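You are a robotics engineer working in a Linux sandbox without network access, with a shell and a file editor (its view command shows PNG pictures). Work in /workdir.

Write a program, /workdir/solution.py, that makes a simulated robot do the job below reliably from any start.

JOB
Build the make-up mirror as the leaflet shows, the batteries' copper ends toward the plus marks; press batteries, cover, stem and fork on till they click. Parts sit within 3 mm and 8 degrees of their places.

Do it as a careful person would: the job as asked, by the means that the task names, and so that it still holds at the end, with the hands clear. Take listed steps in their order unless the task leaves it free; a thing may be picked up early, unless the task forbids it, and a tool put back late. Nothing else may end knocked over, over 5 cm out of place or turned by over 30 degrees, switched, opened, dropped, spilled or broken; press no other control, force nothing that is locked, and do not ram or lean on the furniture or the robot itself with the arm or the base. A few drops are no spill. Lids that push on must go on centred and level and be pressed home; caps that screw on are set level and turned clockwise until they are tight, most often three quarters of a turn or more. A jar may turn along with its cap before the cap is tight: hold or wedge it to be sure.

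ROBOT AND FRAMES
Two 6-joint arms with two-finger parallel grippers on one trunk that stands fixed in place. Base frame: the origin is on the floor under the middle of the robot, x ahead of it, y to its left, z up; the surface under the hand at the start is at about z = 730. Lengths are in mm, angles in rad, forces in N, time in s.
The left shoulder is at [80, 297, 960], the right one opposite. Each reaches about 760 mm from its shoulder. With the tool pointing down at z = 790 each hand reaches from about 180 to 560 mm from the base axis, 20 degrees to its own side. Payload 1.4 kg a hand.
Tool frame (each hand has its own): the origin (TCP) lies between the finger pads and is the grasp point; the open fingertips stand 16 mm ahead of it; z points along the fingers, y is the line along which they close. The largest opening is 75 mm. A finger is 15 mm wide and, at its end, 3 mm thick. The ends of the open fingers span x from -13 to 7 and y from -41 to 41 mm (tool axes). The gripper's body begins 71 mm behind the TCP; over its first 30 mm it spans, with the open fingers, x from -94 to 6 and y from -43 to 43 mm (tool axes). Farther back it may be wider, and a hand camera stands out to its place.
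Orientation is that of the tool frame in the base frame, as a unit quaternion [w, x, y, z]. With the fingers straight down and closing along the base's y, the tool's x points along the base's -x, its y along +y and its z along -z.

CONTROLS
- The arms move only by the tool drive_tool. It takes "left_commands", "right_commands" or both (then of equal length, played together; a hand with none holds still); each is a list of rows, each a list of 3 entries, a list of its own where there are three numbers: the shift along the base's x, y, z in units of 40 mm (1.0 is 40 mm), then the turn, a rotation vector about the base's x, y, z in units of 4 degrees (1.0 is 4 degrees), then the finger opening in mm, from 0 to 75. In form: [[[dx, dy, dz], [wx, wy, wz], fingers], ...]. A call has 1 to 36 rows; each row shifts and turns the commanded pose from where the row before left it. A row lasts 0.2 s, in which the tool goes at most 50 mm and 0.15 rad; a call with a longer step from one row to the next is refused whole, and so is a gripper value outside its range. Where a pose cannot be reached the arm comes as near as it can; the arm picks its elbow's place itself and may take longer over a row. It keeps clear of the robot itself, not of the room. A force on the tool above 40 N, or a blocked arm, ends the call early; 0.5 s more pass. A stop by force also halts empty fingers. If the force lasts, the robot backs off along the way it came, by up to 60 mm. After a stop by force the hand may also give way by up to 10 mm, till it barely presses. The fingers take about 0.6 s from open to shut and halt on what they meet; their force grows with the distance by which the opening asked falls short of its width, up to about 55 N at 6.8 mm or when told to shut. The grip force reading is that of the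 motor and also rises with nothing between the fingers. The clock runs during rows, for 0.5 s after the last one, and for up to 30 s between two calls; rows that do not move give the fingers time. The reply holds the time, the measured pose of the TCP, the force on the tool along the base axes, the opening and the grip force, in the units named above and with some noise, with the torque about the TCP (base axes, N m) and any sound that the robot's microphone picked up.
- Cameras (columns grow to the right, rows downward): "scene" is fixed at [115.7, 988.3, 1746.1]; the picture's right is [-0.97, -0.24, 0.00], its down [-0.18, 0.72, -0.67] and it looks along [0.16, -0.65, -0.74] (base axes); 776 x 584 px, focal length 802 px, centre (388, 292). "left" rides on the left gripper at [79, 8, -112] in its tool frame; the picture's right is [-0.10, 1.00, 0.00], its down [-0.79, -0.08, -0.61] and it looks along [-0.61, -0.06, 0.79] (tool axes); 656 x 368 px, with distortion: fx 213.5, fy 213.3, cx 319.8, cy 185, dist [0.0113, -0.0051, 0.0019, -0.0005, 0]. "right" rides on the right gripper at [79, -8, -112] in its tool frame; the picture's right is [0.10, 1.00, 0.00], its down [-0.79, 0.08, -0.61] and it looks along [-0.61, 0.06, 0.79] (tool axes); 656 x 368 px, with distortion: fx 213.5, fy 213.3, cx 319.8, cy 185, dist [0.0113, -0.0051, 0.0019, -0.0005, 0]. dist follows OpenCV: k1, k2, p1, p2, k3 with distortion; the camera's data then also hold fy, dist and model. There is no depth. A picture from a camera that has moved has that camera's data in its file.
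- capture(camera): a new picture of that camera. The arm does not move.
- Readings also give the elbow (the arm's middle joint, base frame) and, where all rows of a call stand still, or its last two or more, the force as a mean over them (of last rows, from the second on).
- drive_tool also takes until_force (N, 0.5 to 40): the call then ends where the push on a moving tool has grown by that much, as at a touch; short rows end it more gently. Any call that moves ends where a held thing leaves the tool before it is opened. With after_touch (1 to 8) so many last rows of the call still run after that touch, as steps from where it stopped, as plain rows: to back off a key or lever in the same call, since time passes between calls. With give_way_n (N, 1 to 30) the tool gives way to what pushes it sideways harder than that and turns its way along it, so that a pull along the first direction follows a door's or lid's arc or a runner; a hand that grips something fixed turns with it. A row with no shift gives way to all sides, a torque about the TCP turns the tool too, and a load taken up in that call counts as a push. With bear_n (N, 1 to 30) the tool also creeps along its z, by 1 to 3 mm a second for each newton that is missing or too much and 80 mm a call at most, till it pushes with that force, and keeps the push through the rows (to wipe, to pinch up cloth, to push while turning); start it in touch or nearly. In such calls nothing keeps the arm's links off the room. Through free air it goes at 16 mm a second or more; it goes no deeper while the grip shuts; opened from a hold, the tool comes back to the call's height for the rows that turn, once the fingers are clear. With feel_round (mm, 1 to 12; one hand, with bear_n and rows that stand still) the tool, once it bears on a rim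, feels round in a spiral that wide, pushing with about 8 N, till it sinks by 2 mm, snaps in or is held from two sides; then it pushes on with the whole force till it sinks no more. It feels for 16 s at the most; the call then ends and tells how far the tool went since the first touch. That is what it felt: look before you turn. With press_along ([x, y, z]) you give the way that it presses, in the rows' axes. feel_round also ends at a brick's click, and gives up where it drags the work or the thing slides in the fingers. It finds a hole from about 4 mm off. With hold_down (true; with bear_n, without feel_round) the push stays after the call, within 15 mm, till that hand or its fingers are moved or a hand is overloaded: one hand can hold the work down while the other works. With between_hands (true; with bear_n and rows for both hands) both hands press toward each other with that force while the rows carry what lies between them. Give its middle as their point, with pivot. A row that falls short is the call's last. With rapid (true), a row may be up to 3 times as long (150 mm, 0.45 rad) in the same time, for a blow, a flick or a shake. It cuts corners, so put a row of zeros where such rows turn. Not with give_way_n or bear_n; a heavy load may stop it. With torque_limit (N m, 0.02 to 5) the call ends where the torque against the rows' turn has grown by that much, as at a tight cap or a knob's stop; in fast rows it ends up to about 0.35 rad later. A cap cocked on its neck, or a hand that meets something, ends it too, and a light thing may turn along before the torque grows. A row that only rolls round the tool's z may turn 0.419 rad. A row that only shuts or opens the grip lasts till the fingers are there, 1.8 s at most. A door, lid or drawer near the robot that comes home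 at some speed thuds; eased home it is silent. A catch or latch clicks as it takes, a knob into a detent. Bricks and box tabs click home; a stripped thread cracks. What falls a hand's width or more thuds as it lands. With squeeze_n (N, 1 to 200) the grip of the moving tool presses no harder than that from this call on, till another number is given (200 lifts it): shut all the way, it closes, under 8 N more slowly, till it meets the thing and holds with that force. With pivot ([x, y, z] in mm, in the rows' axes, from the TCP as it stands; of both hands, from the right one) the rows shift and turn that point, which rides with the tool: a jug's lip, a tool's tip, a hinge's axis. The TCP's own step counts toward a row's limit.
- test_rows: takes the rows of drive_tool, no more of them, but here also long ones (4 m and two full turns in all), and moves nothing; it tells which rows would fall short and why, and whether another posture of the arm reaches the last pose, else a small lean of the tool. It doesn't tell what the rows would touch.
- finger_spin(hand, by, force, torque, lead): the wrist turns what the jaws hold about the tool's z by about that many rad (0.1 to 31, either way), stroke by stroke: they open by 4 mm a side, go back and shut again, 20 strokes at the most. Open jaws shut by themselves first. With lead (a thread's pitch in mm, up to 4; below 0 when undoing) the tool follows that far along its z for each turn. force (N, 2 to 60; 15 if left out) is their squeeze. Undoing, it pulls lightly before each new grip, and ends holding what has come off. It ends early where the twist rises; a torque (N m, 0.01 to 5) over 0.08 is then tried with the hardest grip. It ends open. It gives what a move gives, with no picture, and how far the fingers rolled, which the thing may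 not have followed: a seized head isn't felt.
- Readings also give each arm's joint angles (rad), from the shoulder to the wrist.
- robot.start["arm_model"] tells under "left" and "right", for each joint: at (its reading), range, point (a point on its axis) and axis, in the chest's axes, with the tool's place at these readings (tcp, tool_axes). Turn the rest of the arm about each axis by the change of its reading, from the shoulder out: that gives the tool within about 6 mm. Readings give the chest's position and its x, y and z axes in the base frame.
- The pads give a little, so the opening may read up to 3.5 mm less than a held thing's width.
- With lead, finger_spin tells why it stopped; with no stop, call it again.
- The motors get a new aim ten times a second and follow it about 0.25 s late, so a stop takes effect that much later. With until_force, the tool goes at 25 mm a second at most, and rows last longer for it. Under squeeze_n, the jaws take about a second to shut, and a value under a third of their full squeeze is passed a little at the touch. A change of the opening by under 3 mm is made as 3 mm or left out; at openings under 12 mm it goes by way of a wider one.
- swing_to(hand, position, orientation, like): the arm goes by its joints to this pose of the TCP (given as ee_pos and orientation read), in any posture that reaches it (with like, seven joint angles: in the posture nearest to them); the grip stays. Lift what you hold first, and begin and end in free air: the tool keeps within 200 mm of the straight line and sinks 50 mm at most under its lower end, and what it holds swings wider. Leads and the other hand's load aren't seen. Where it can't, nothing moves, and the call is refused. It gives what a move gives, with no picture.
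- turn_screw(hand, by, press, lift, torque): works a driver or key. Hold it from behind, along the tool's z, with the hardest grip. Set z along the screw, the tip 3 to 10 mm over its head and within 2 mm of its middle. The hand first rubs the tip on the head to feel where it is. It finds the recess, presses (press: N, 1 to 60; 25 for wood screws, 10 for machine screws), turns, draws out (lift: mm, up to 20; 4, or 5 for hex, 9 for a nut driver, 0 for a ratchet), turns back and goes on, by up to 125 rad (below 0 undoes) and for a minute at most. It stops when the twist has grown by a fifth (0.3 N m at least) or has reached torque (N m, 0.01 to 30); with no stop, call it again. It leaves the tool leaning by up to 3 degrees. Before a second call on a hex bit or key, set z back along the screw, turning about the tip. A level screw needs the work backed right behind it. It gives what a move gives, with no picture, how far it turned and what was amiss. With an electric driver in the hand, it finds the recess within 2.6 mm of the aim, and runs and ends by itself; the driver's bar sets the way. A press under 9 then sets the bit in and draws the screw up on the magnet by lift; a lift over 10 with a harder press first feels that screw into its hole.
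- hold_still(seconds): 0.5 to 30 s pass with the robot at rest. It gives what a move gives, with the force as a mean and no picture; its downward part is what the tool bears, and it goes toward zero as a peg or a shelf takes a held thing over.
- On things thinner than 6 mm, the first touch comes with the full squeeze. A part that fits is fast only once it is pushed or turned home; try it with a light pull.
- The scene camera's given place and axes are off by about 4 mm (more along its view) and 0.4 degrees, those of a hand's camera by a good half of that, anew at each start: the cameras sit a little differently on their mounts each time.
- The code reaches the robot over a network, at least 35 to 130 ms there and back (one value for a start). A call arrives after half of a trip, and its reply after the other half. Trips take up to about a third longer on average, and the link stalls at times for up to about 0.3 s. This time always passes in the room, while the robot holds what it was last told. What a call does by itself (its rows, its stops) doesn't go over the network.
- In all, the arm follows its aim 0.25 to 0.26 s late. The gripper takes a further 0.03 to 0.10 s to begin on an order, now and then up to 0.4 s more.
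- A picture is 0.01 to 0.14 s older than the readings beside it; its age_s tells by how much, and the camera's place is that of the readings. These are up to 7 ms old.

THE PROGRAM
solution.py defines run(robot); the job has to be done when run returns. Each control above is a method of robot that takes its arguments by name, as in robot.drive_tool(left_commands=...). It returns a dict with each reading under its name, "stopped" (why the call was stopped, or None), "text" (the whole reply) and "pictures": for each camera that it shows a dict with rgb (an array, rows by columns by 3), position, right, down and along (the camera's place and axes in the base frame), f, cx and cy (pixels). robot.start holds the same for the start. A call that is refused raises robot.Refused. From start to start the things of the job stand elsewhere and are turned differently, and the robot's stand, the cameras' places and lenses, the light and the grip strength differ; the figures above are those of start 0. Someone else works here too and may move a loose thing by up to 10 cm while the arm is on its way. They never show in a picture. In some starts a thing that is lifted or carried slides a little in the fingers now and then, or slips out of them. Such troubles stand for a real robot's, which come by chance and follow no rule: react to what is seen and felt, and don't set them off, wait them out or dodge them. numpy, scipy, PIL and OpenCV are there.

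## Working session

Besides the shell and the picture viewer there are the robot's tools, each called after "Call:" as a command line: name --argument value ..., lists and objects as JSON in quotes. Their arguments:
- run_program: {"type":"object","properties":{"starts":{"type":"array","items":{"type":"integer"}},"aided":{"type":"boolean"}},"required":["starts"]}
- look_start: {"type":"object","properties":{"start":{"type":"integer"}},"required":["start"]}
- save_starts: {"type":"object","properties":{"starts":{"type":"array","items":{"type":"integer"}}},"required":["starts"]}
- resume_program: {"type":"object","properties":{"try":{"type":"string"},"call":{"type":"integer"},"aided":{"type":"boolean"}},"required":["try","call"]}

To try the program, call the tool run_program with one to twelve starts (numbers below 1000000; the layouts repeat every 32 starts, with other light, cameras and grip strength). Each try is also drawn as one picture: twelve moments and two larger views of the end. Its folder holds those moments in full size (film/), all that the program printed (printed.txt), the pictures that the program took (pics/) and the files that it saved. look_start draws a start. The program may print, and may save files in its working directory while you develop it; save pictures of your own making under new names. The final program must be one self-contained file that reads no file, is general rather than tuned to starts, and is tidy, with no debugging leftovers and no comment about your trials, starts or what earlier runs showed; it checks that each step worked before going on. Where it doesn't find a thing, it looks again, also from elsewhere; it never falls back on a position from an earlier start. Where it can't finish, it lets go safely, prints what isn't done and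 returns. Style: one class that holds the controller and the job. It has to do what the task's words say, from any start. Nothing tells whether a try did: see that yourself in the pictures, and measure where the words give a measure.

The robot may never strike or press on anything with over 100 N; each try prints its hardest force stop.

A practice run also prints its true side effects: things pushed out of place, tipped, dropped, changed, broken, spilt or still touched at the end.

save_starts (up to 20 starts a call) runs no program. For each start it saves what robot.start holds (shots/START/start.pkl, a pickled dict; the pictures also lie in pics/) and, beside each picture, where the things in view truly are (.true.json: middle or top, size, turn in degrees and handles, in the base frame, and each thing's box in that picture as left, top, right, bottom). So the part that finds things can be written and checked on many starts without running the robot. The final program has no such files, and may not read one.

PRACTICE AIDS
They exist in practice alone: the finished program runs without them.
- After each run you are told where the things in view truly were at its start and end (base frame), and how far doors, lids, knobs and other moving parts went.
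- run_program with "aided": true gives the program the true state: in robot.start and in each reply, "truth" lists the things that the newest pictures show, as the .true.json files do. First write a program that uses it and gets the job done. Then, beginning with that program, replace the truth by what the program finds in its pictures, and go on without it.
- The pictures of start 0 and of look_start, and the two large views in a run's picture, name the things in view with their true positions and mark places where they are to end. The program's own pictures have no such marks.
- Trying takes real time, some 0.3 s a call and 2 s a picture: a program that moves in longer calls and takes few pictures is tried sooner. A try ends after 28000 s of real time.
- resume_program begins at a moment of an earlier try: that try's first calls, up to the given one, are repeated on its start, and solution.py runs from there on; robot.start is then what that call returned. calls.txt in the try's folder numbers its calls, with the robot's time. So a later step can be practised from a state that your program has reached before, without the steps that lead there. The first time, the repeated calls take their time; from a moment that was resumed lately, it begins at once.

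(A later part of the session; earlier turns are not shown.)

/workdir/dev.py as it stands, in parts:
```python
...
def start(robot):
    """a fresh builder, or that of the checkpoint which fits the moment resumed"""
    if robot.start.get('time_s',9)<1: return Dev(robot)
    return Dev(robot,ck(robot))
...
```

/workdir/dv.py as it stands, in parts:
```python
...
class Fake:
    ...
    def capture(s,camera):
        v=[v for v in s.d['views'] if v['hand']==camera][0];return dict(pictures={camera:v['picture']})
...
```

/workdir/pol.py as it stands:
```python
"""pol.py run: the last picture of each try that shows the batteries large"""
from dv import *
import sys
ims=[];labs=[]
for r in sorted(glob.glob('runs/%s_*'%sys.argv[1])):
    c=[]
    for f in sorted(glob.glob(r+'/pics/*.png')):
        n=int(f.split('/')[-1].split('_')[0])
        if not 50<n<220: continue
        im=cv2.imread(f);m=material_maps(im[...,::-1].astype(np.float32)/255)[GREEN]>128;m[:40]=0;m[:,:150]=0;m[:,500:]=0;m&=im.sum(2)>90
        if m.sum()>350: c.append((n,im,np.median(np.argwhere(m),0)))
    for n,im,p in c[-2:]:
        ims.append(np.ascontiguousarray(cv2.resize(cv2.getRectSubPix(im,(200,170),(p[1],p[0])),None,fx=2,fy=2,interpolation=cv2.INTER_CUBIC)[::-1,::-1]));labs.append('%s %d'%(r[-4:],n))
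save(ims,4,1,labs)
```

Call:
run_program --starts '[1023,1024,1025,1026,1027,1028,1029,1030]'

```text
start 1023: the program ran to its end; ended at 718 s after 311 calls; force stops 0; side effects: none; picture: runs/081_start1023/film.png
truly, at the start (base frame, mm): earring dish middle [345.0, -177.0, 752.0], turned -114.0 degrees; round mirror middle [534.0, -92.0, 799.0], turned -83.0 degrees; battery middle [204.0, 367.0, 737.0], turned 137.0 degrees; battery middle [237.0, 292.0, 737.0], turned -97.0 degrees; battery cover middle [267.0, 154.0, 751.0], turned -145.0 degrees; mirror stem middle [400.0, -50.0, 754.0], turned 172.0 degrees; mirror fork middle [486.0, 383.0, 751.0], turned 92.0 degrees; mirror base middle [444.0, 124.0, 758.0], turned -83.0 degrees; blue work board middle [424.0, 122.0, 766.0], turned -83.0 degrees
truly, at the end (base frame, mm): earring dish middle [451.0, 61.0, 774.0], turned 100.0 degrees; round mirror middle [444.0, 124.0, 934.0], turned -84.0 degrees; battery cover middle [437.0, 188.0, 774.0], turned 96.0 degrees; mirror stem middle [445.0, 124.0, 812.0], turned -173.0 degrees; mirror fork middle [445.0, 124.0, 896.0], turned 96.0 degrees
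Trouble: the stem is not where it was.
Trouble: the stem slipped out of the fingers.

start 1024: the program ran to its end; ended at 580 s after 264 calls; force stops 0; side effects: none; picture: runs/081_start1024/film.png
truly, at the start (base frame, mm): earring dish middle [373.0, -172.0, 752.0], turned 54.0 degrees; round mirror middle [502.0, -108.0, 799.0], turned -86.0 degrees; battery middle [230.0, 201.0, 737.0], turned -80.0 degrees; battery middle [381.0, 280.0, 747.0], turned 146.0 degrees; battery cover middle [557.0, 287.0, 749.0], turned 114.0 degrees; mirror stem middle [275.0, -112.0, 750.0], turned 122.0 degrees; mirror fork middle [483.0, 424.0, 749.0], turned 74.0 degrees; mirror base middle [422.0, 112.0, 758.0], turned -86.0 degrees; blue work board middle [402.0, 111.0, 766.0], turned -86.0 degrees
truly, at the end (base frame, mm): earring dish middle [426.0, 48.0, 774.0], turned -20.0 degrees; mirror stem middle [422.0, 112.0, 812.0], turned -87.0 degrees; mirror fork middle [422.0, 112.0, 896.0], turned 94.0 degrees
Trouble: the right arm was held up.

start 1025: the program ran to its end; ended at 556 s after 259 calls; force stops 0; side effects: none; picture: runs/081_start1025/film.png
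truly, at the start (base frame, mm): earring dish middle [423.0, -381.0, 746.0], turned -29.0 degrees; round mirror middle [540.0, -239.0, 799.0], turned -84.0 degrees; battery middle [436.0, 231.0, 747.0], turned 6.0 degrees; battery middle [436.0, 136.0, 747.0], turned 44.0 degrees; battery cover middle [274.0, 255.0, 752.0], turned 9.0 degrees; mirror stem middle [376.0, -216.0, 754.0], turned 0.0 degrees; mirror fork middle [506.0, 305.0, 749.0], turned 82.0 degrees; mirror base middle [450.0, -22.0, 758.0], turned -84.0 degrees; blue work board middle [430.0, -24.0, 766.0], turned -84.0 degrees
truly, at the end (base frame, mm): earring dish middle [458.0, -85.0, 774.0], turned 75.0 degrees; round mirror middle [450.0, -21.0, 934.0], turned -84.0 degrees; battery cover middle [443.0, 42.0, 774.0], turned -84.0 degrees; mirror stem middle [451.0, -22.0, 812.0], turned 97.0 degrees; mirror fork middle [451.0, -22.0, 896.0], turned 97.0 degrees

start 1026: the program ran to its end; ended at 569 s after 252 calls; force stops 0; side effects: none; picture: runs/081_start1026/film.png
truly, at the start (base frame, mm): earring dish middle [262.0, -217.0, 752.0], turned 79.0 degrees; round mirror middle [445.0, -153.0, 799.0], turned -89.0 degrees; battery middle [209.0, 253.0, 747.0], turned 17.0 degrees; battery middle [468.0, 133.0, 747.0], turned 41.0 degrees; battery cover middle [260.0, 339.0, 752.0], turned -176.0 degrees; mirror stem middle [385.0, -148.0, 754.0], turned 68.0 degrees; mirror fork middle [487.0, 315.0, 749.0], turned -15.0 degrees; mirror base middle [375.0, 70.0, 758.0], turned -89.0 degrees; blue work board middle [355.0, 70.0, 766.0], turned -89.0 degrees
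truly, at the end (base frame, mm): earring dish middle [377.0, 7.0, 774.0], turned 158.0 degrees; round mirror middle [375.0, 70.0, 934.0], turned -89.0 degrees; battery cover middle [374.0, 134.0, 774.0], turned 91.0 degrees; mirror stem middle [375.0, 70.0, 812.0], turned 92.0 degrees; mirror fork middle [375.0, 70.0, 896.0], turned 91.0 degrees
Trouble: the second battery slipped out of the fingers.

start 1027: the program ran to its end; ended at 570 s after 257 calls; force stops 0; side effects: none; picture: runs/081_start1027/film.png
truly, at the start (base frame, mm): earring dish middle [280.0, -259.0, 752.0], turned -34.0 degrees; round mirror middle [502.0, -166.0, 799.0], turned -84.0 degrees; battery middle [502.0, 151.0, 747.0], turned 95.0 degrees; battery middle [302.0, 363.0, 747.0], turned -108.0 degrees; battery cover middle [260.0, 94.0, 752.0], turned -179.0 degrees; mirror stem middle [247.0, -143.0, 749.0], turned -137.0 degrees; mirror fork middle [479.0, 261.0, 751.0], turned 139.0 degrees; mirror base middle [412.0, 51.0, 758.0], turned -84.0 degrees; blue work board middle [392.0, 48.0, 766.0], turned -84.0 degrees; make-up mirror leaflet middle [750.0, 100.0, 863.0], turned -69.0 degrees
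truly, at the end (base frame, mm): earring dish middle [420.0, -12.0, 774.0], turned 101.0 degrees; round mirror middle [412.0, 51.0, 934.0], turned -84.0 degrees; battery cover middle [405.0, 114.0, 774.0], turned 96.0 degrees; mirror stem middle [412.0, 51.0, 812.0], turned -174.0 degrees; mirror fork middle [412.0, 51.0, 896.0], turned 96.0 degrees

start 1028: the program ran to its end; ended at 644 s after 295 calls; force stops 0; side effects: none; picture: runs/081_start1028/film.png
truly, at the start (base frame, mm): earring dish middle [427.0, -185.0, 752.0], turned -70.0 degrees; round mirror middle [560.0, -115.0, 799.0], turned -87.0 degrees; battery middle [323.0, 345.0, 747.0], turned -179.0 degrees; battery middle [336.0, 183.0, 747.0], turned -20.0 degrees; battery cover middle [466.0, 365.0, 752.0], turned -179.0 degrees; mirror stem middle [514.0, -111.0, 754.0], turned -19.0 degrees; mirror fork middle [591.0, 392.0, 751.0], turned -58.0 degrees; mirror base middle [485.0, 107.0, 758.0], turned -87.0 degrees; blue work board middle [465.0, 106.0, 766.0], turned -87.0 degrees
truly, at the end (base frame, mm): earring dish middle [489.0, 42.0, 774.0], turned 4.0 degrees; round mirror middle [485.0, 106.0, 934.0], turned -87.0 degrees; battery cover middle [482.0, 170.0, 774.0], turned 93.0 degrees; mirror stem middle [485.0, 106.0, 812.0], turned -90.0 degrees; mirror fork middle [485.0, 106.0, 896.0], turned -88.0 degrees
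Trouble: the second battery was missed by the fingers.

start 1029: the program ran to its end; ended at 588 s after 279 calls; force stops 0; side effects: none; picture: runs/081_start1029/film.png
truly, at the start (base frame, mm): earring dish middle [390.0, -326.0, 752.0], turned 154.0 degrees; round mirror middle [564.0, -251.0, 799.0], turned -87.0 degrees; battery middle [511.0, 131.0, 747.0], turned -168.0 degrees; battery middle [587.0, 32.0, 747.0], turned -66.0 degrees; battery cover middle [347.0, 9.0, 752.0], turned 113.0 degrees; mirror stem middle [352.0, -177.0, 754.0], turned 7.0 degrees; mirror fork middle [543.0, 244.0, 750.0], turned 99.0 degrees; blue work board middle [469.0, -30.0, 766.0], turned -87.0 degrees; mirror base middle [489.0, -29.0, 758.0], turned -87.0 degrees
truly, at the end (base frame, mm): earring dish middle [492.0, -93.0, 774.0], turned 128.0 degrees; round mirror middle [489.0, -29.0, 934.0], turned -88.0 degrees; battery cover middle [487.0, 35.0, 774.0], turned 92.0 degrees; mirror stem middle [490.0, -29.0, 812.0], turned -87.0 degrees; mirror fork middle [490.0, -29.0, 896.0], turned 92.0 degrees

start 1030: the program ran to its end; ended at 725 s after 353 calls; force stops 1, the hardest at 40 N; side effects: none; picture: runs/081_start1030/film.png
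truly, at the start (base frame, mm): earring dish middle [408.0, -415.0, 747.0], turned 115.0 degrees; round mirror middle [565.0, -306.0, 799.0], turned -96.0 degrees; battery middle [665.0, -24.0, 744.0], turned -180.0 degrees; battery middle [548.0, 116.0, 747.0], turned -52.0 degrees; battery cover middle [372.0, 151.0, 751.0], turned 32.0 degrees; mirror stem middle [372.0, -105.0, 754.0], turned 35.0 degrees; mirror fork middle [538.0, 182.0, 751.0], turned 55.0 degrees; blue work board middle [503.0, -74.0, 766.0], turned -96.0 degrees; mirror base middle [523.0, -76.0, 758.0], turned -96.0 degrees
truly, at the end (base frame, mm): earring dish middle [494.0, -144.0, 774.0], turned -154.0 degrees; round mirror middle [504.0, -82.0, 934.0], turned -100.0 degrees; battery cover middle [513.0, -19.0, 774.0], turned 81.0 degrees; mirror stem middle [504.0, -82.0, 812.0], turned 170.0 degrees; mirror fork middle [504.0, -82.0, 896.0], turned 80.0 degrees
```

View /workdir/runs/081_start1024/film.png

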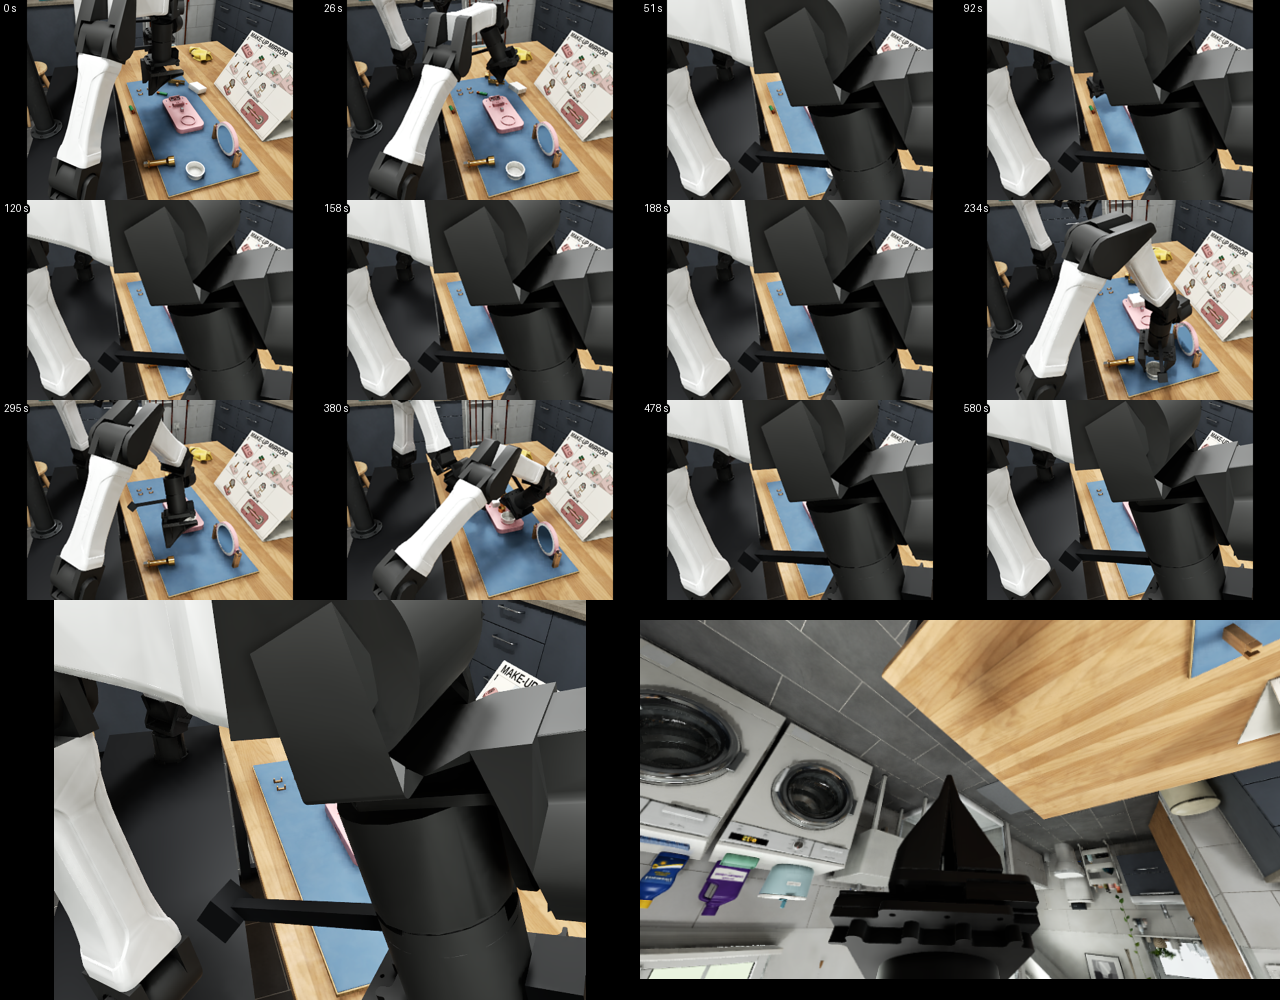

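```bash
cd /workdir && cmp solution.py old/solution_080.py; for r in runs/081_*; do echo == $r; cat $r/printed.txt; done; ls runs/081_start1024 runs/081_start1024/film; ls runs/081_start1024/pics | tail -12; head -5 runs/081_start1030/calls.txt | cut -c1-300; grep -n -i "stop" runs/081_start1030/calls.txt | cut -c1-400 | head; grep -n -i "stop\|block" runs/081_start1024/calls.txt | cut -c1-400 | head; cat pv.py; OMP_NUM_THREADS=1 python pol.py 081
```

```text
== runs/081_start1023
Trouble: the stem is not where it was.
Trouble: the stem slipped out of the fingers.
== runs/081_start1024
Trouble: the right arm was held up.
== runs/081_start1025
== runs/081_start1026
Trouble: the second battery slipped out of the fingers.
== runs/081_start1027
== runs/081_start1028
Trouble: the second battery was missed by the fingers.
== runs/081_start1029
== runs/081_start1030
runs/081_start1024:
calls.txt
film
film.png
pics
printed.txt
solution.py

runs/081_start1024/film:
00_0s.png
01_26s.png
02_51s.png
03_92s.png
04_120s.png
05_158s.png
06_188s.png
07_234s.png
08_295s.png
09_380s.png
10_478s.png
11_580s.png
282_left.json
282_left.png
283_right.json
283_right.png
296_left.json
296_left.png
298_left.json
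298_left.png
301_left.json
301_left.png
304_left.json
304_left.png
1 1.2 s capture
2 1.2 s capture
3 5.0 s drive_tool
4 8.5 s drive_tool
5 8.5 s capture
"""pv.py run numbers...: pictures of an unaided run"""
from dv import *
import sys
fs=[f for n in sys.argv[2:] for f in glob.glob('runs/%s/pics/%03d_*.png'%(sys.argv[1],int(n)))]
save([np.ascontiguousarray(cv2.imread(f)[::-1,::-1]) for f in fs],3,1,[f.split('/')[-1] for f in fs])
```

```bash
cd /workdir && export OMP_NUM_THREADS=1 && cp v/a.png v/pol081.png && python pv.py 081_start1024 282 283 296 298 301 304 && cp v/a.png v/e1024.png; tail -30 runs/081_start1024/calls.txt; ls runs/081_start1030/pics | grep png | tail -40 | tr '\n' ' '; tail -130 runs/081_start1030/calls.txt | tr '\n' ';'
```

```text
235 505.4 s capture
236 513.7 s drive_tool
237 515.2 s drive_tool
238 515.3 s capture
239 521.8 s drive_tool
240 522.0 s capture
241 523.8 s drive_tool
242 524.0 s capture
243 524.4 s capture
244 525.8 s drive_tool
245 526.9 s drive_tool
246 528.8 s drive_tool
247 530.4 s drive_tool
248 531.5 s drive_tool
249 532.9 s drive_tool
250 535.2 s drive_tool
251 539.4 s drive_tool
252 540.2 s swing_to
253 545.2 s drive_tool
254 550.0 s drive_tool
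255 550.1 s capture
256 555.2 s drive_tool
257 555.3 s capture
258 559.8 s drive_tool
259 560.0 s capture
260 568.5 s drive_tool
261 569.6 s drive_tool
262 569.7 s capture
263 577.9 s drive_tool
264 580.1 s drive_tool
233_left.png 241_right.png 243_left.png 250_right.png 251_left.png 260_right.png 261_left.png 268_right.png 271_left.png 288_left.png 290_left.png 296_left.png 300_left.png 302_left.png 304_right.png 313_left.png 317_right.png 332_right.png 334_right.png 338_right.png 340_right.png 342_right.png 344_right.png 346_right.png 348_right.png 350_right.png 355_right.png 358_right.png 360_right.png 362_right.png 368_right.png 371_right.png 374_right.png 376_left.png 379_right.png 380_left.png 389_right.png 391_right.png 393_right.png 396_right.png 224 474.9 s capture;225 475.2 s capture;226 477.3 s drive_tool;227 478.9 s drive_tool;228 481.9 s drive_tool;229 484.9 s drive_tool;230 487.9 s drive_tool;231 489.8 s drive_tool;232 489.8 s capture;233 492.3 s drive_tool;234 492.4 s capture;235 493.8 s drive_tool;236 494.8 s drive_tool;237 496.6 s drive_tool;238 499.6 s drive_tool;239 501.0 s drive_tool;240 502.1 s drive_tool;241 503.3 s drive_tool;242 504.5 s drive_tool;243 505.6 s drive_tool;244 506.8 s drive_tool;245 508.4 s drive_tool;246 509.8 s drive_tool;247 512.0 s drive_tool;248 520.8 s drive_tool;249 525.2 s drive_tool;250 525.3 s capture;251 527.3 s drive_tool;252 527.4 s capture;253 528.8 s drive_tool;254 530.6 s drive_tool;255 531.6 s drive_tool;256 533.0 s drive_tool;257 534.8 s drive_tool;258 534.8 s capture;259 544.8 s drive_tool;260 551.8 s drive_tool;261 551.9 s capture;262 553.8 s drive_tool;263 553.9 s capture;264 560.4 s drive_tool;265 560.5 s capture;266 562.1 s drive_tool;267 563.1 s drive_tool;268 564.9 s drive_tool;269 567.9 s drive_tool;270 569.1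 s drive_tool;271 570.1 s drive_tool;272 571.5 s drive_tool;273 573.6 s drive_tool;274 573.7 s capture;275 581.8 s drive_tool;276 588.4 s drive_tool;277 588.4 s capture;278 590.5 s drive_tool;279 591.9 s drive_tool;280 593.0 s drive_tool;281 594.2 s drive_tool;282 595.4 s drive_tool;283 596.5 s drive_tool;284 597.2 s swing_to;285 598.0 s swing_to;286 599.0 s drive_tool;287 600.3 s drive_tool;288 602.1 s drive_tool;289 611.3 s drive_tool;290 613.5 s drive_tool;291 613.5 s capture;292 616.1 s drive_tool;293 616.1 s capture;294 618.1 s drive_tool;295 619.9 s drive_tool;296 621.1 s drive_tool;297 621.1 s capture;298 622.8 s drive_tool;299 622.8 s capture;300 624.6 s drive_tool;301 624.7 s capture;302 626.7 s drive_tool;303 626.8 s capture;304 629.2 s drive_tool;305 629.3 s capture;306 631.6 s drive_tool;307 631.6 s capture;308 634.1 s drive_tool;309 634.1 s capture;310 635.1 s drive_tool;311 636.5 s drive_tool;312 638.7 s drive_tool;313 641.9 s drive_tool;314 641.9 s capture;315 647.6 s drive_tool;316 647.6 s capture;317 651.4 s drive_tool;318 651.4 s capture;319 654.2 s drive_tool;320 654.3 s capture;321 656.2 s drive_tool;322 657.4 s drive_tool;323 660.0 s drive_tool;324 661.2 s drive_tool;325 663.4 s drive_tool;326 663.4 s capture;327 664.8 s drive_tool;328 666.2 s drive_tool;329 666.2 s capture;330 674.5 s drive_tool;331 675.6 s drive_tool;332 675.7 s capture;333 681.3 s drive_tool;334 681.3 s capture;335 683.4 s drive_tool;336 683.4 s capture;337 683.8 s capture;338 685.6 s drive_tool;339 687.4 s drive_tool;340 689.0 s drive_tool;341 690.0 s drive_tool;342 691.3 s drive_tool;343 693.5 s drive_tool;344 698.8 s drive_tool;345 701.6 s drive_tool;346 701.7 s capture;347 706.9 s drive_tool;348 706.9 s capture;349 712.9 s drive_tool;350 712.9 s capture;351 719.7 s drive_tool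;352 719.8 s capture;353 725.4 s drive_tool;
```

View /workdir/v/e1024.png

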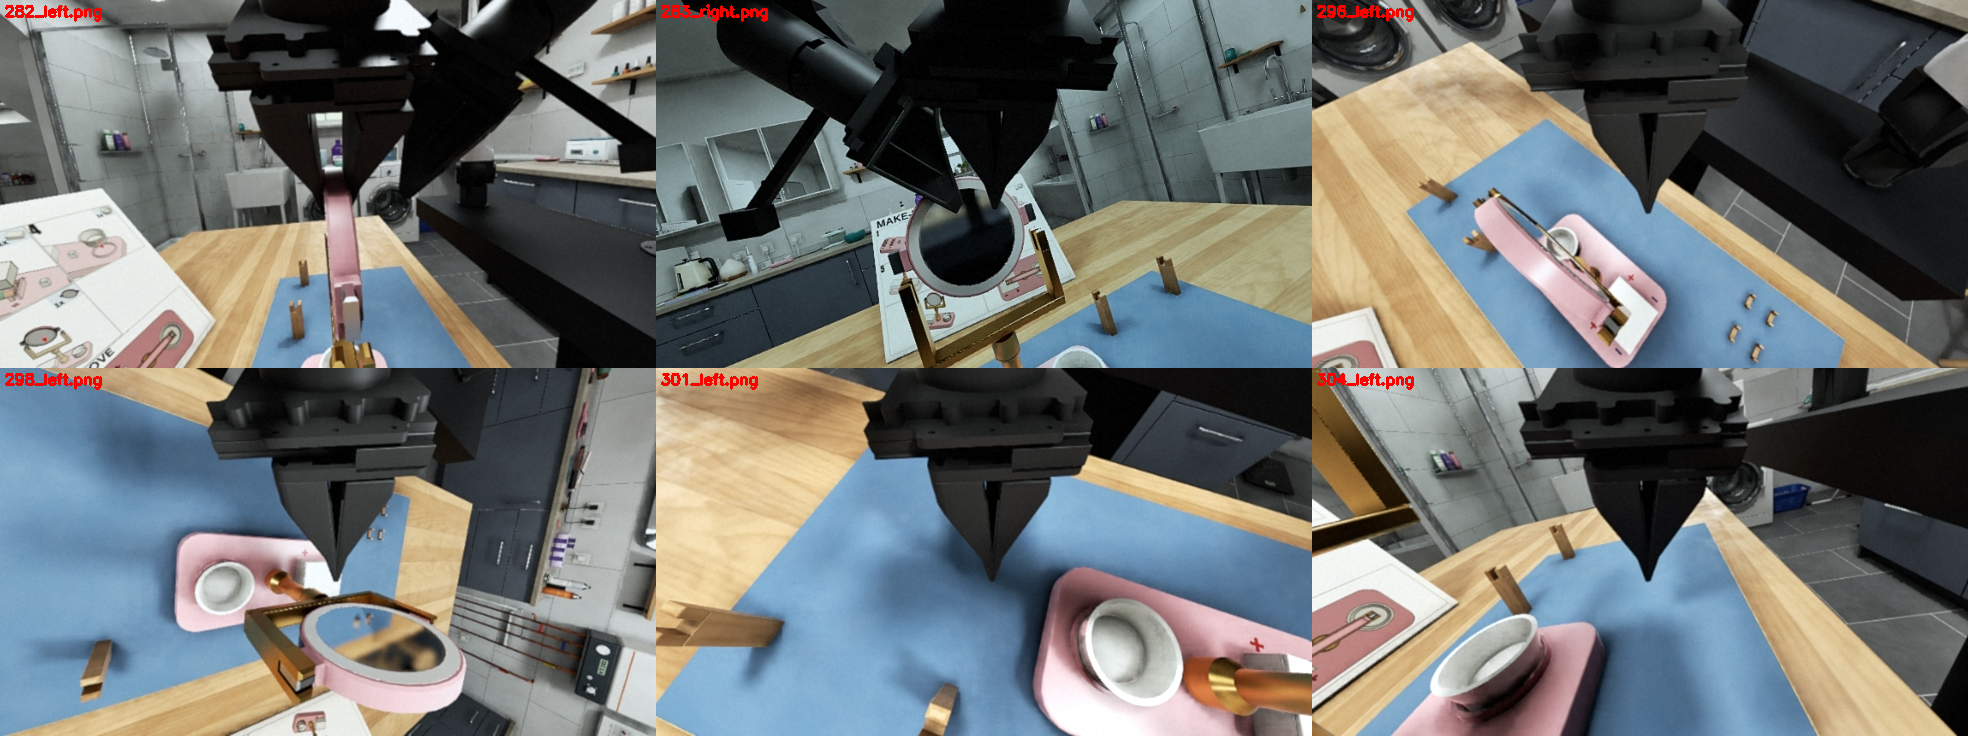

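View /workdir/v/pol081.png

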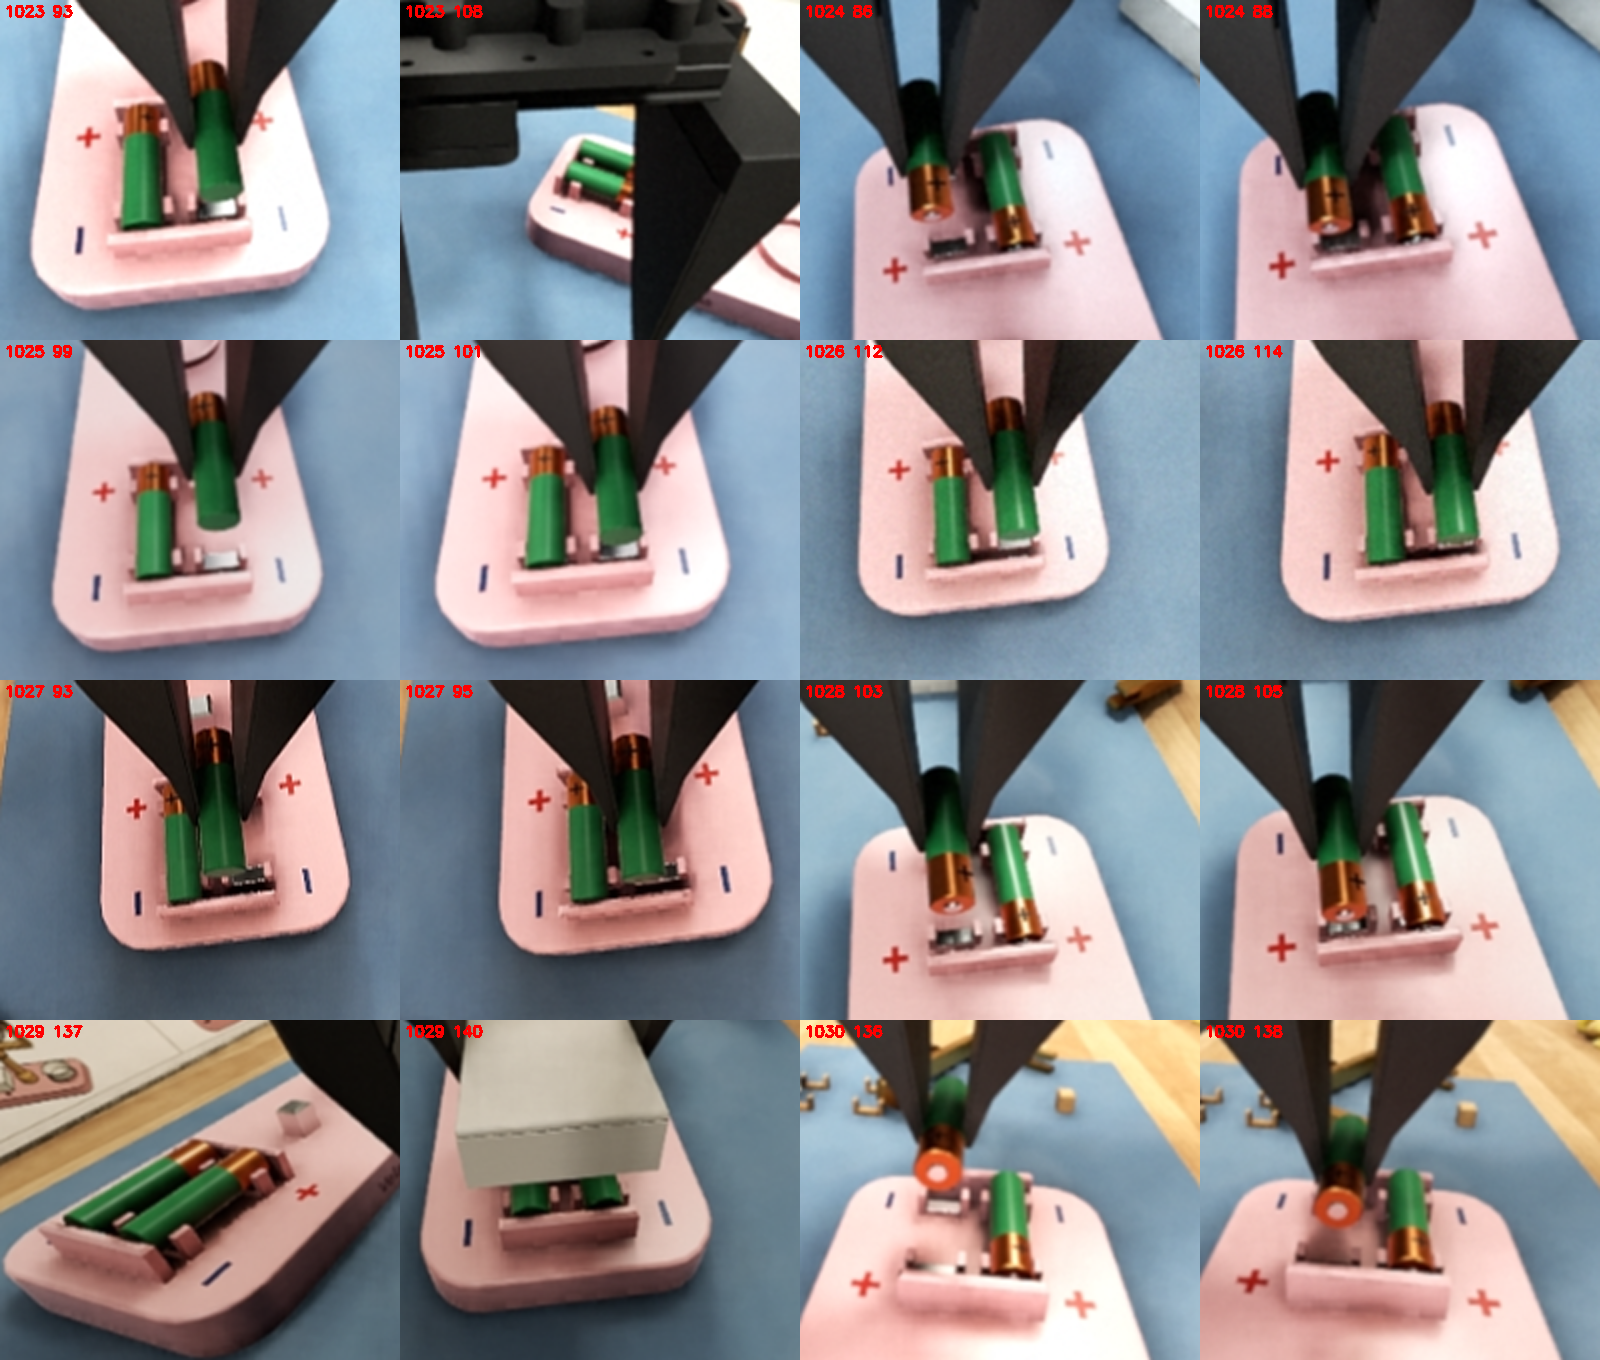

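View /workdir/runs/081_start1030/film.png

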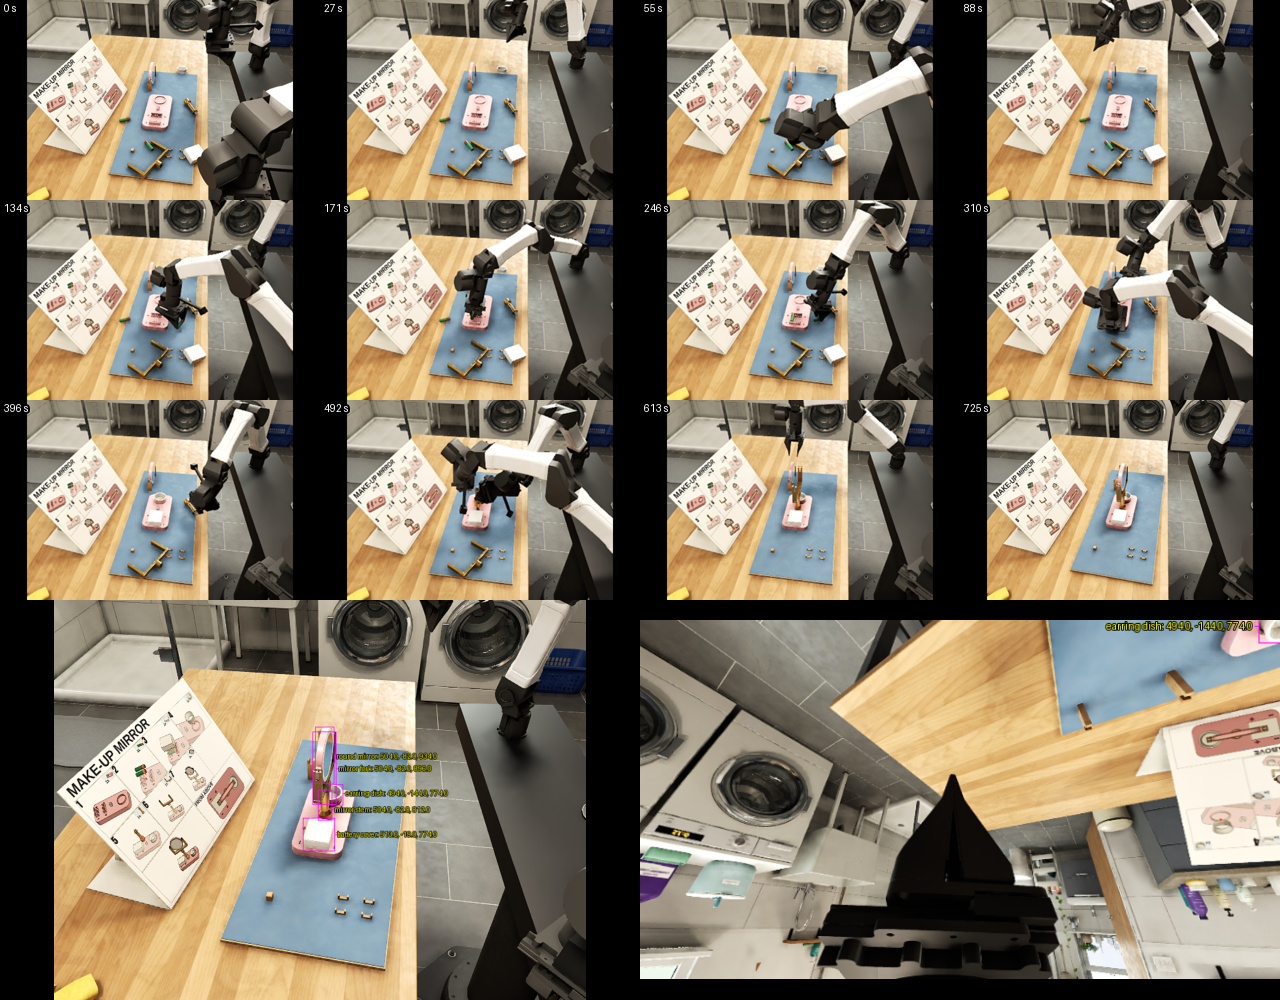

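```bash
cd /workdir && grep -n "^class \|^def run\|^import\|^from" solution.py; grep -n -i "open(\|pickle\|truth\|debug\|todo\|trial\|start [0-9]\|run [0-9]\|earlier" solution.py; awk '/def draw_board/,/def [a-z_]+\(self.*\):$/ && !/draw_board/' solution.py; awk '/def tug/,/def [a-z_]+\(self.*\):$/ && !/def tug/' solution.py; grep -n "swing_to" solution.py; tail -120 solution.py; cat runs/081_start1024/pics/000_scene.json; grep -n swing_to runs/081_start1030/calls.txt runs/081_start1024/calls.txt
```

```text
5:from contextlib import suppress
6:from itertools import islice
7:from types import SimpleNamespace as Record
9:import cv2
10:import numpy as np
11:from scipy.spatial.transform import Rotation
952:class Failure(Exception):
956:class MirrorBuilder:
2133:def run(robot):
1027:        """How far the nearest joint is from its limit, in truth or as read; negative beyond it."""
    def draw_board(self, swing):
        """Swings the board's end toward the robot by the mirror in its rack, bit by bit. The soft arm winds up and lets the
        board follow by jerks, so it stops before the next jerk could take the board's middle too far."""
        self.draws += 1
        holds = pinches(shift(z=47) @ DOWN, 14, steps(-30, 30, 15), 6)
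        pick = self.picks('right', 'mirror', self.where('mirror'), holds, (steps(-32, 32, 4), (0,)))
        if not len(pick.holds):
            raise Failure('the mirror is out of reach')
        hand, k, start = pick.hand, np.argmin(pick.holds['cost']), self.where('board')
        if not self.grasp('mirror', Record(hand=hand, hold=pick.holds[k], tool=pick.tools[k], opening=pick.openings[k]), 40):
            return
        on_board, wound = inverse(start) @ self.tool(hand), -3
        for ahead in steps(1, swing + 4, 1):
            before = self.tool(hand)
            self.glide(hand, start @ swung(ahead) @ on_board, free=False)
            went = norm((self.tool(hand) - before)[:2, 3]) / norm((swung(1) @ RACK - RACK)[:2, 3])
            wound = 1 if went > 0.7 else wound + 1
            self.reckon_moved('board', swung(went))
            self.loosen('board', went * spread((2, 2, 0), (0, 0, 0.5)))
            self.look(hand)
            if untwist(inverse(start) @ self.where('board'))[5] < -swing * DEG or self.board_gone() + 6.2 * wound > MOST_DRAWN:
                break
        self.relax(hand)
        self.grip(hand, pick.openings[k])
        self.withdraw(hand, self.tool(hand) @ shift(z=-steps(25, BACK, 10)))
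        self.loosen('board', spread((2, 2, 0), (0, 0, 0.5)))
        self.inspect('mirror')

    def withdraw(self, hand, poses):
1218:            self.reply = self.robot.swing_to(hand=hand, position=self.reply[hand + '_ee_pos'],
    def hang_back(self):
        """Hangs the held mirror in its rack. If it won't go in, it is kept in the hand."""
        in_fork, self.seat_of['mirror'] = self.seat_of['mirror'], ('board', RACKED)
        with suppress(Failure):
            if self.insert('mirror', self.seat_near('mirror')):
                self.relax(self.things['mirror'].anchor)
                self.let_go('mirror', 'board', spread(2, 4), self.seat_near('mirror'))
        self.seat_of['mirror'] = in_fork

    def put_back(self, name, for_good=False):
        """Returns the held part to where it was taken."""
        if name == 'mirror':
            self.hang_back()
        if self.in_hand(name) and (for_good or name != 'mirror'):
            as_it_lay = np.isfinite(self.strain(self.things[name].anchor, self.holding_at(name, self.taken_from), HOVER))
            self.set_down(name, self.taken_from if as_it_lay else self.taken_at @ self.on_anchor(name))

    def sits_within(self, name, place, angle):
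        return (np.abs(self.offset(name)) < spread(place, angle)).all()

    def finish(self, name):
        """Presses a part that lies in its seat until it has clicked or, if it is not one that clicks, checks how it sits."""
        kind = PARTS[name]
        self.finishing_tries += 1
        if HANDLING[kind].top:
            if not self.heard_click:
                self.push_home(name)
            if self.heard_click:
                on, place = self.seat_of[name]
                self.put(name, kind, self.where(on) @ place, spread(0.4, 0.7), on, self.where(on) @ place)
                return self.done.add(name)
        if not self.inspect(name, *self.support(name)):
            raise self.lose(name, 'is not where it was left')
        if HANDLING[kind].top or not self.sits_within(name, (3, 3, 2.5), (7.8, 2, 2) if kind == 'mirror' else (3, 3, 180)):
            raise Failure('the %s is not home' % name)
        self.done.add(name)

    # ------------------------------------------------------------ the job

    def back_off(self):
        """Takes each hand that is close to something away from it."""
        for hand in HANDS:
            if self.clearance(hand, self.posture(hand)[None], alone=True)[0] < 12:
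                away, T = steps(0, BACK, 15), self.tool(hand)
                with suppress(Failure):
                    self.withdraw(hand, shift(z=away) @ T if self.held(hand) else T @ shift(z=-away))

    def advance(self, name):
        """Takes the next step toward having a part in its seat."""
        in_hand = self.in_hand(name)
        if in_hand:
            self.check_grip(name)
        for lost in ('base', name):
            if lost in self.lost:
                return self.find(lost)
        if not in_hand and (self.heard_click or self.finishing_tries < 3 and self.sits_within(name, (4, 4, 8), 12)):
            return self.finish(name)
        move = self.plan_move(name)
        if move.cost > HOPELESS and not in_hand and self.inspect(name):
            move = self.plan_move(name)
        swing = 0 if in_hand else self.best_swing(name, move.cost)
        if swing:
            return self.draw_board(swing)
        if np.isinf(move.cost):
            if in_hand:
                self.put_back(name)
            raise self.lose(name, 'cannot be moved by either hand')
        if not in_hand:
            self.take(name, move)
        elif move.seated:
            self.seat(name, move.goal)
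        else:
            self.set_down(name, move.goal)

    def install(self, name):
        """Gets a part into its seat, trying anew after each trouble."""
        self.failed_holds, self.heard_click, self.finishing_tries, troubles = [], False, 0, []
        for _ in range(60):
            try:
                self.advance(name)
            except Failure as trouble:
                print('Trouble: %s.' % trouble)
                troubles.append(str(trouble))
                self.back_off()
            if name in self.done:
                return
            if len(troubles) > 11 or sum('not found' in trouble for trouble in troubles) > 2:
                break
        raise Failure('the %s could not be fitted' % name)

    def clear_away(self, hand):
        """Empties a hand and takes it out of the way. What can't be put back is let go just over what lies under it."""
        name = self.held(hand)
        if name:
            with suppress(Failure):
                self.put_back(name, for_good=True)
        if self.held(hand):
            self.withdraw(hand, shift(z=-steps(0, 400, 5)) @ self.tool(hand))
            self.let_go(name, 'board', spread(9, 9), self.where(name))
        self.park(hand)

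    def build(self):
        """Fits the parts in the leaflet's order. The dish only lies in its ring, so it is checked once more at the end."""
        try:
            self.take_stock(self.survey())
            for name in PARTS:
                self.install(name)
            self.done.remove('dish')
            self.install('dish')
        except Exception as trouble:
            print('Giving up: %s.' % trouble)
        for hand in HANDS:
            with suppress(Failure, self.robot.Refused):
                self.clear_away(hand)
        if PARTS.keys() - self.done:
            print('Not fitted: %s.' % ', '.join(name for name in PARTS if name not in self.done))


def run(robot):
    MirrorBuilder(robot).build()
{"position": [165.3, -589.4, 1326.4], "right": [0.9723, -0.2337, 0.0], "down": [-0.1334, -0.5548, -0.8212], "along": [0.192, 0.7985, -0.5706], "f": 672.5, "cx": 388.0, "cy": 292.0, "age_s": 0.109}runs/081_start1030/calls.txt:284:284 597.2 s swing_to
runs/081_start1030/calls.txt:285:285 598.0 s swing_to
runs/081_start1024/calls.txt:252:252 540.2 s swing_to
```

```bash
cd /workdir && cat > s_probe.py <<'E'
def run(robot):
    print(robot.start.get('stopped'), '|', robot.start['text'][:900])
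    if robot.start['time_s'] < 590:
        for step in ([0, 0, -0.4], [0, -0.5, 0], [-0.5, -0.2, 0]):
            robot.drive_tool(right_commands=[[step, [0, 0, 0], 0]] * 6)
            for thing in robot.capture(camera='scene').get('truth', []):
                print(str(thing)[:170])
            print()
E
cp s_probe.py solution.py; grep -n "PARK" old/solution_080.py | head -4
```

```text
(no output)
```

Call:
resume_program --try "081_start1024" --call 264 --aided true

```text
start 1024: the program ran to its end; ended at 586 s after 6 calls; force stops 0; side effects: none; picture: runs/082_start1024/film.png
truly, at the start (base frame, mm): earring dish middle [373.0, -172.0, 752.0], turned 54.0 degrees; round mirror middle [502.0, -108.0, 799.0], turned -86.0 degrees; battery middle [230.0, 201.0, 737.0], turned -80.0 degrees; battery middle [381.0, 280.0, 747.0], turned 146.0 degrees; battery cover middle [557.0, 287.0, 749.0], turned 114.0 degrees; mirror stem middle [275.0, -112.0, 750.0], turned 122.0 degrees; mirror fork middle [483.0, 424.0, 749.0], turned 74.0 degrees; mirror base middle [422.0, 112.0, 758.0], turned -86.0 degrees; blue work board middle [402.0, 111.0, 766.0], turned -86.0 degrees
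truly, at the end (base frame, mm): earring dish middle [426.0, 48.0, 774.0], turned -20.0 degrees; round mirror middle [422.0, 112.0, 934.0], turned -86.0 degrees; battery middle [431.0, 177.0, 773.0], turned -86.0 degrees; battery middle [405.0, 175.0, 774.0], turned -87.0 degrees; battery cover middle [418.0, 176.0, 774.0], turned -86.0 degrees; mirror stem middle [422.0, 112.0, 812.0], turned -87.0 degrees; mirror fork middle [422.0, 112.0, 896.0], turned 94.0 degrees
centre': [405.0, 175.0, 774.0], 'size': [50.0, 14.0, 14.0], 'yaw': -87.0, 'tilt': 24, 'foot_top_z': [764.0, 784.0]}
{'name': 'battery cover', 'centre': [418.0, 176.0, 774.0], 'size': [67.0, 55.0, 24.0], 'yaw': -86.0, 'tilt': 0, 'foot_top_z': [762.0, 786.0]}
{'name': 'mirror stem', 'centre': [422.0, 112.0, 812.0], 'size': [30.0, 30.0, 99.0], 'yaw': -87.0, 'tilt': 0, 'foot_top_z': [762.0, 861.0]}
{'name': 'mirror fork', 'centre': [422.0, 112.0, 896.0], 'size': [144.0, 26.0, 100.0], 'yaw': 94.0, 'tilt': 0, 'foot_top_z': [846.0, 946.0]}

{'name': 'earring dish', 'centre': [426.0, 48.0, 774.0], 'size': [57.0, 57.0, 24.0], 'yaw': -20.0, 'tilt': 0, 'foot_top_z': [762.0, 786.0]}
{'name': 'round mirror', 'centre': [422.0, 112.0, 934.0], 'size': [142.0, 14.0, 112.0], 'yaw': -86.0, 'tilt': 0, 'foot_top_z': [878.0, 990.0]}
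{'name': 'battery', 'centre': [431.0, 177.0, 773.0], 'size': [50.0, 14.0, 14.0], 'yaw': -86.0, 'tilt': 3, 'foot_top_z': [766.0, 780.0]}
{'name': 'battery', 'centre': [405.0, 175.0, 774.0], 'size': [50.0, 14.0, 14.0], 'yaw': -87.0, 'tilt': 24, 'foot_top_z': [764.0, 784.0]}
{'name': 'battery cover', 'centre': [418.0, 176.0, 774.0], 'size': [67.0, 55.0, 24.0], 'yaw': -86.0, 'tilt': 0, 'foot_top_z': [762.0, 786.0]}
{'name': 'mirror stem', 'centre': [422.0, 112.0, 812.0], 'size': [30.0, 30.0, 99.0], 'yaw': -87.0, 'tilt': 0, 'foot_top_z': [762.0, 861.0]}
{'name': 'mirror fork', 'centre': [422.0, 112.0, 896.0], 'size': [144.0, 26.0, 100.0], 'yaw': 94.0, 'tilt': 0, 'foot_top_z': [846.0, 946.0]}

{'name': 'earring dish', 'centre': [426.0, 48.0, 774.0], 'size': [57.0, 57.0, 24.0], 'yaw': -20.0, 'tilt': 0, 'foot_top_z': [762.0, 786.0]}
{'name': 'round mirror', 'centre': [422.0, 112.0, 934.0], 'size': [142.0, 14.0, 112.0], 'yaw': -86.0, 'tilt': 0, 'foot_top_z': [878.0, 990.0]}
{'name': 'battery', 'centre': [431.0, 177.0, 773.0], 'size': [50.0, 14.0, 14.0], 'yaw': -86.0, 'tilt': 3, 'foot_top_z': [766.0, 780.0]}
{'name': 'battery', 'centre': [405.0, 175.0, 774.0], 'size': [50.0, 14.0, 14.0], 'yaw': -87.0, 'tilt': 24, 'foot_top_z': [764.0, 784.0]}
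{'name': 'battery cover', 'centre': [418.0, 176.0, 774.0], 'size': [67.0, 55.0, 24.0], 'yaw': -86.0, 'tilt': 0, 'foot_top_z': [762.0, 786.0]}
{'name': 'mirror stem', 'centre': [422.0, 112.0, 812.0], 'size': [30.0, 30.0, 99.0], 'yaw': -87.0, 'tilt': 0, 'foot_top_z': [762.0, 861.0]}
{'name': 'mirror fork', 'centre': [422.0, 112.0, 896.0], 'size': [144.0, 26.0, 100.0], 'yaw': 94.0, 'tilt': 0, 'foot_top_z': [846.0, 946.0]}
```

Call:
resume_program --try "081_start1030" --call 283 --aided true

```text
start 1030: the program ran to its end; ended at 596 s after 0 calls; force stops 1, the hardest at 40 N; side effects: mirror fork is still touched; picture: runs/083_start1030/film.png
truly, at the start (base frame, mm): earring dish middle [408.0, -415.0, 747.0], turned 115.0 degrees; round mirror middle [565.0, -306.0, 799.0], turned -96.0 degrees; battery middle [665.0, -24.0, 744.0], turned -180.0 degrees; battery middle [548.0, 116.0, 747.0], turned -52.0 degrees; battery cover middle [372.0, 151.0, 751.0], turned 32.0 degrees; mirror stem middle [372.0, -105.0, 754.0], turned 35.0 degrees; mirror fork middle [538.0, 182.0, 751.0], turned 55.0 degrees; blue work board middle [503.0, -74.0, 766.0], turned -96.0 degrees; mirror base middle [523.0, -76.0, 758.0], turned -96.0 degrees
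truly, at the end (base frame, mm): earring dish middle [517.0, -139.0, 774.0], turned -150.0 degrees; round mirror middle [565.0, -306.0, 799.0], turned -96.0 degrees; battery cover middle [529.0, -12.0, 774.0], turned 85.0 degrees; mirror stem middle [523.0, -76.0, 812.0], turned 174.0 degrees; mirror fork middle [523.0, -76.0, 896.0], turned 84.0 degrees; mirror base middle [523.0, -76.0, 758.0], turned -96.0 degrees; blue work board middle [503.0, -74.0, 766.0], turned -96.0 degrees; make-up mirror leaflet middle [832.0, -67.0, 863.0], turned -104.0 degrees
stopped in row 3 (right hand): the force on the tool passed its limit at 40 N (the readings are from after the stop); the commanded pose is now the measured one | time_s: 596.5
left_ee_pos: [252.6, 485.3, 1050.8]
left_orientation: [0.212, -0.368, 0.902, 0.077]
left_contact_force: [0.7, -0.3, -1.0]
left_mean force: [0.15, -0.33, -0.21]
left_moment: [0.01, 0.06, -0.03]
left_finger_gap: 26.5
left_finger_force: 0.0
left_joint angles: [-0.778, -0.234, 0.0, 1.768, 1.154, 1.552, 0.0]
left_elbow: [31.0, 271.2, 1217.0]
right_ee_pos: [517.3, -68.6, 892.6]
right_orientation: [-0.062, 0.917, -0.386, 0.083]
right_contact_force: [0.6, 1.5, 0.8]
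right_mean force: [-0.02, 0.92, 18.58]
right_moment: [0.02, -0.06, 0.0]
right_finger_gap: 0.0
right_finger_force: 0.0
right_joint angles: [0.574, 0.768, 0.0, 1.148, 1.028, 1.639, -1.777]
right_elbow: [231.0, -190.1, 1150.2]
right joints allow a turn about the tool's z of: [1.745, -0.175]
chest position: [0.0, 0.0, 960.2]
chest axes: [[1.0, 0.0, 0.0], [0.0, 1.0, 0.0], [0.0, 0.0, 1.0]]
heard: snap
stops so far: 1, the hard
```

```bash
cd /workdir && cp old/solution_080.py solution.py && cmp solution.py runs/081_start1024/solution.py && echo restored
```

```text
restored
```

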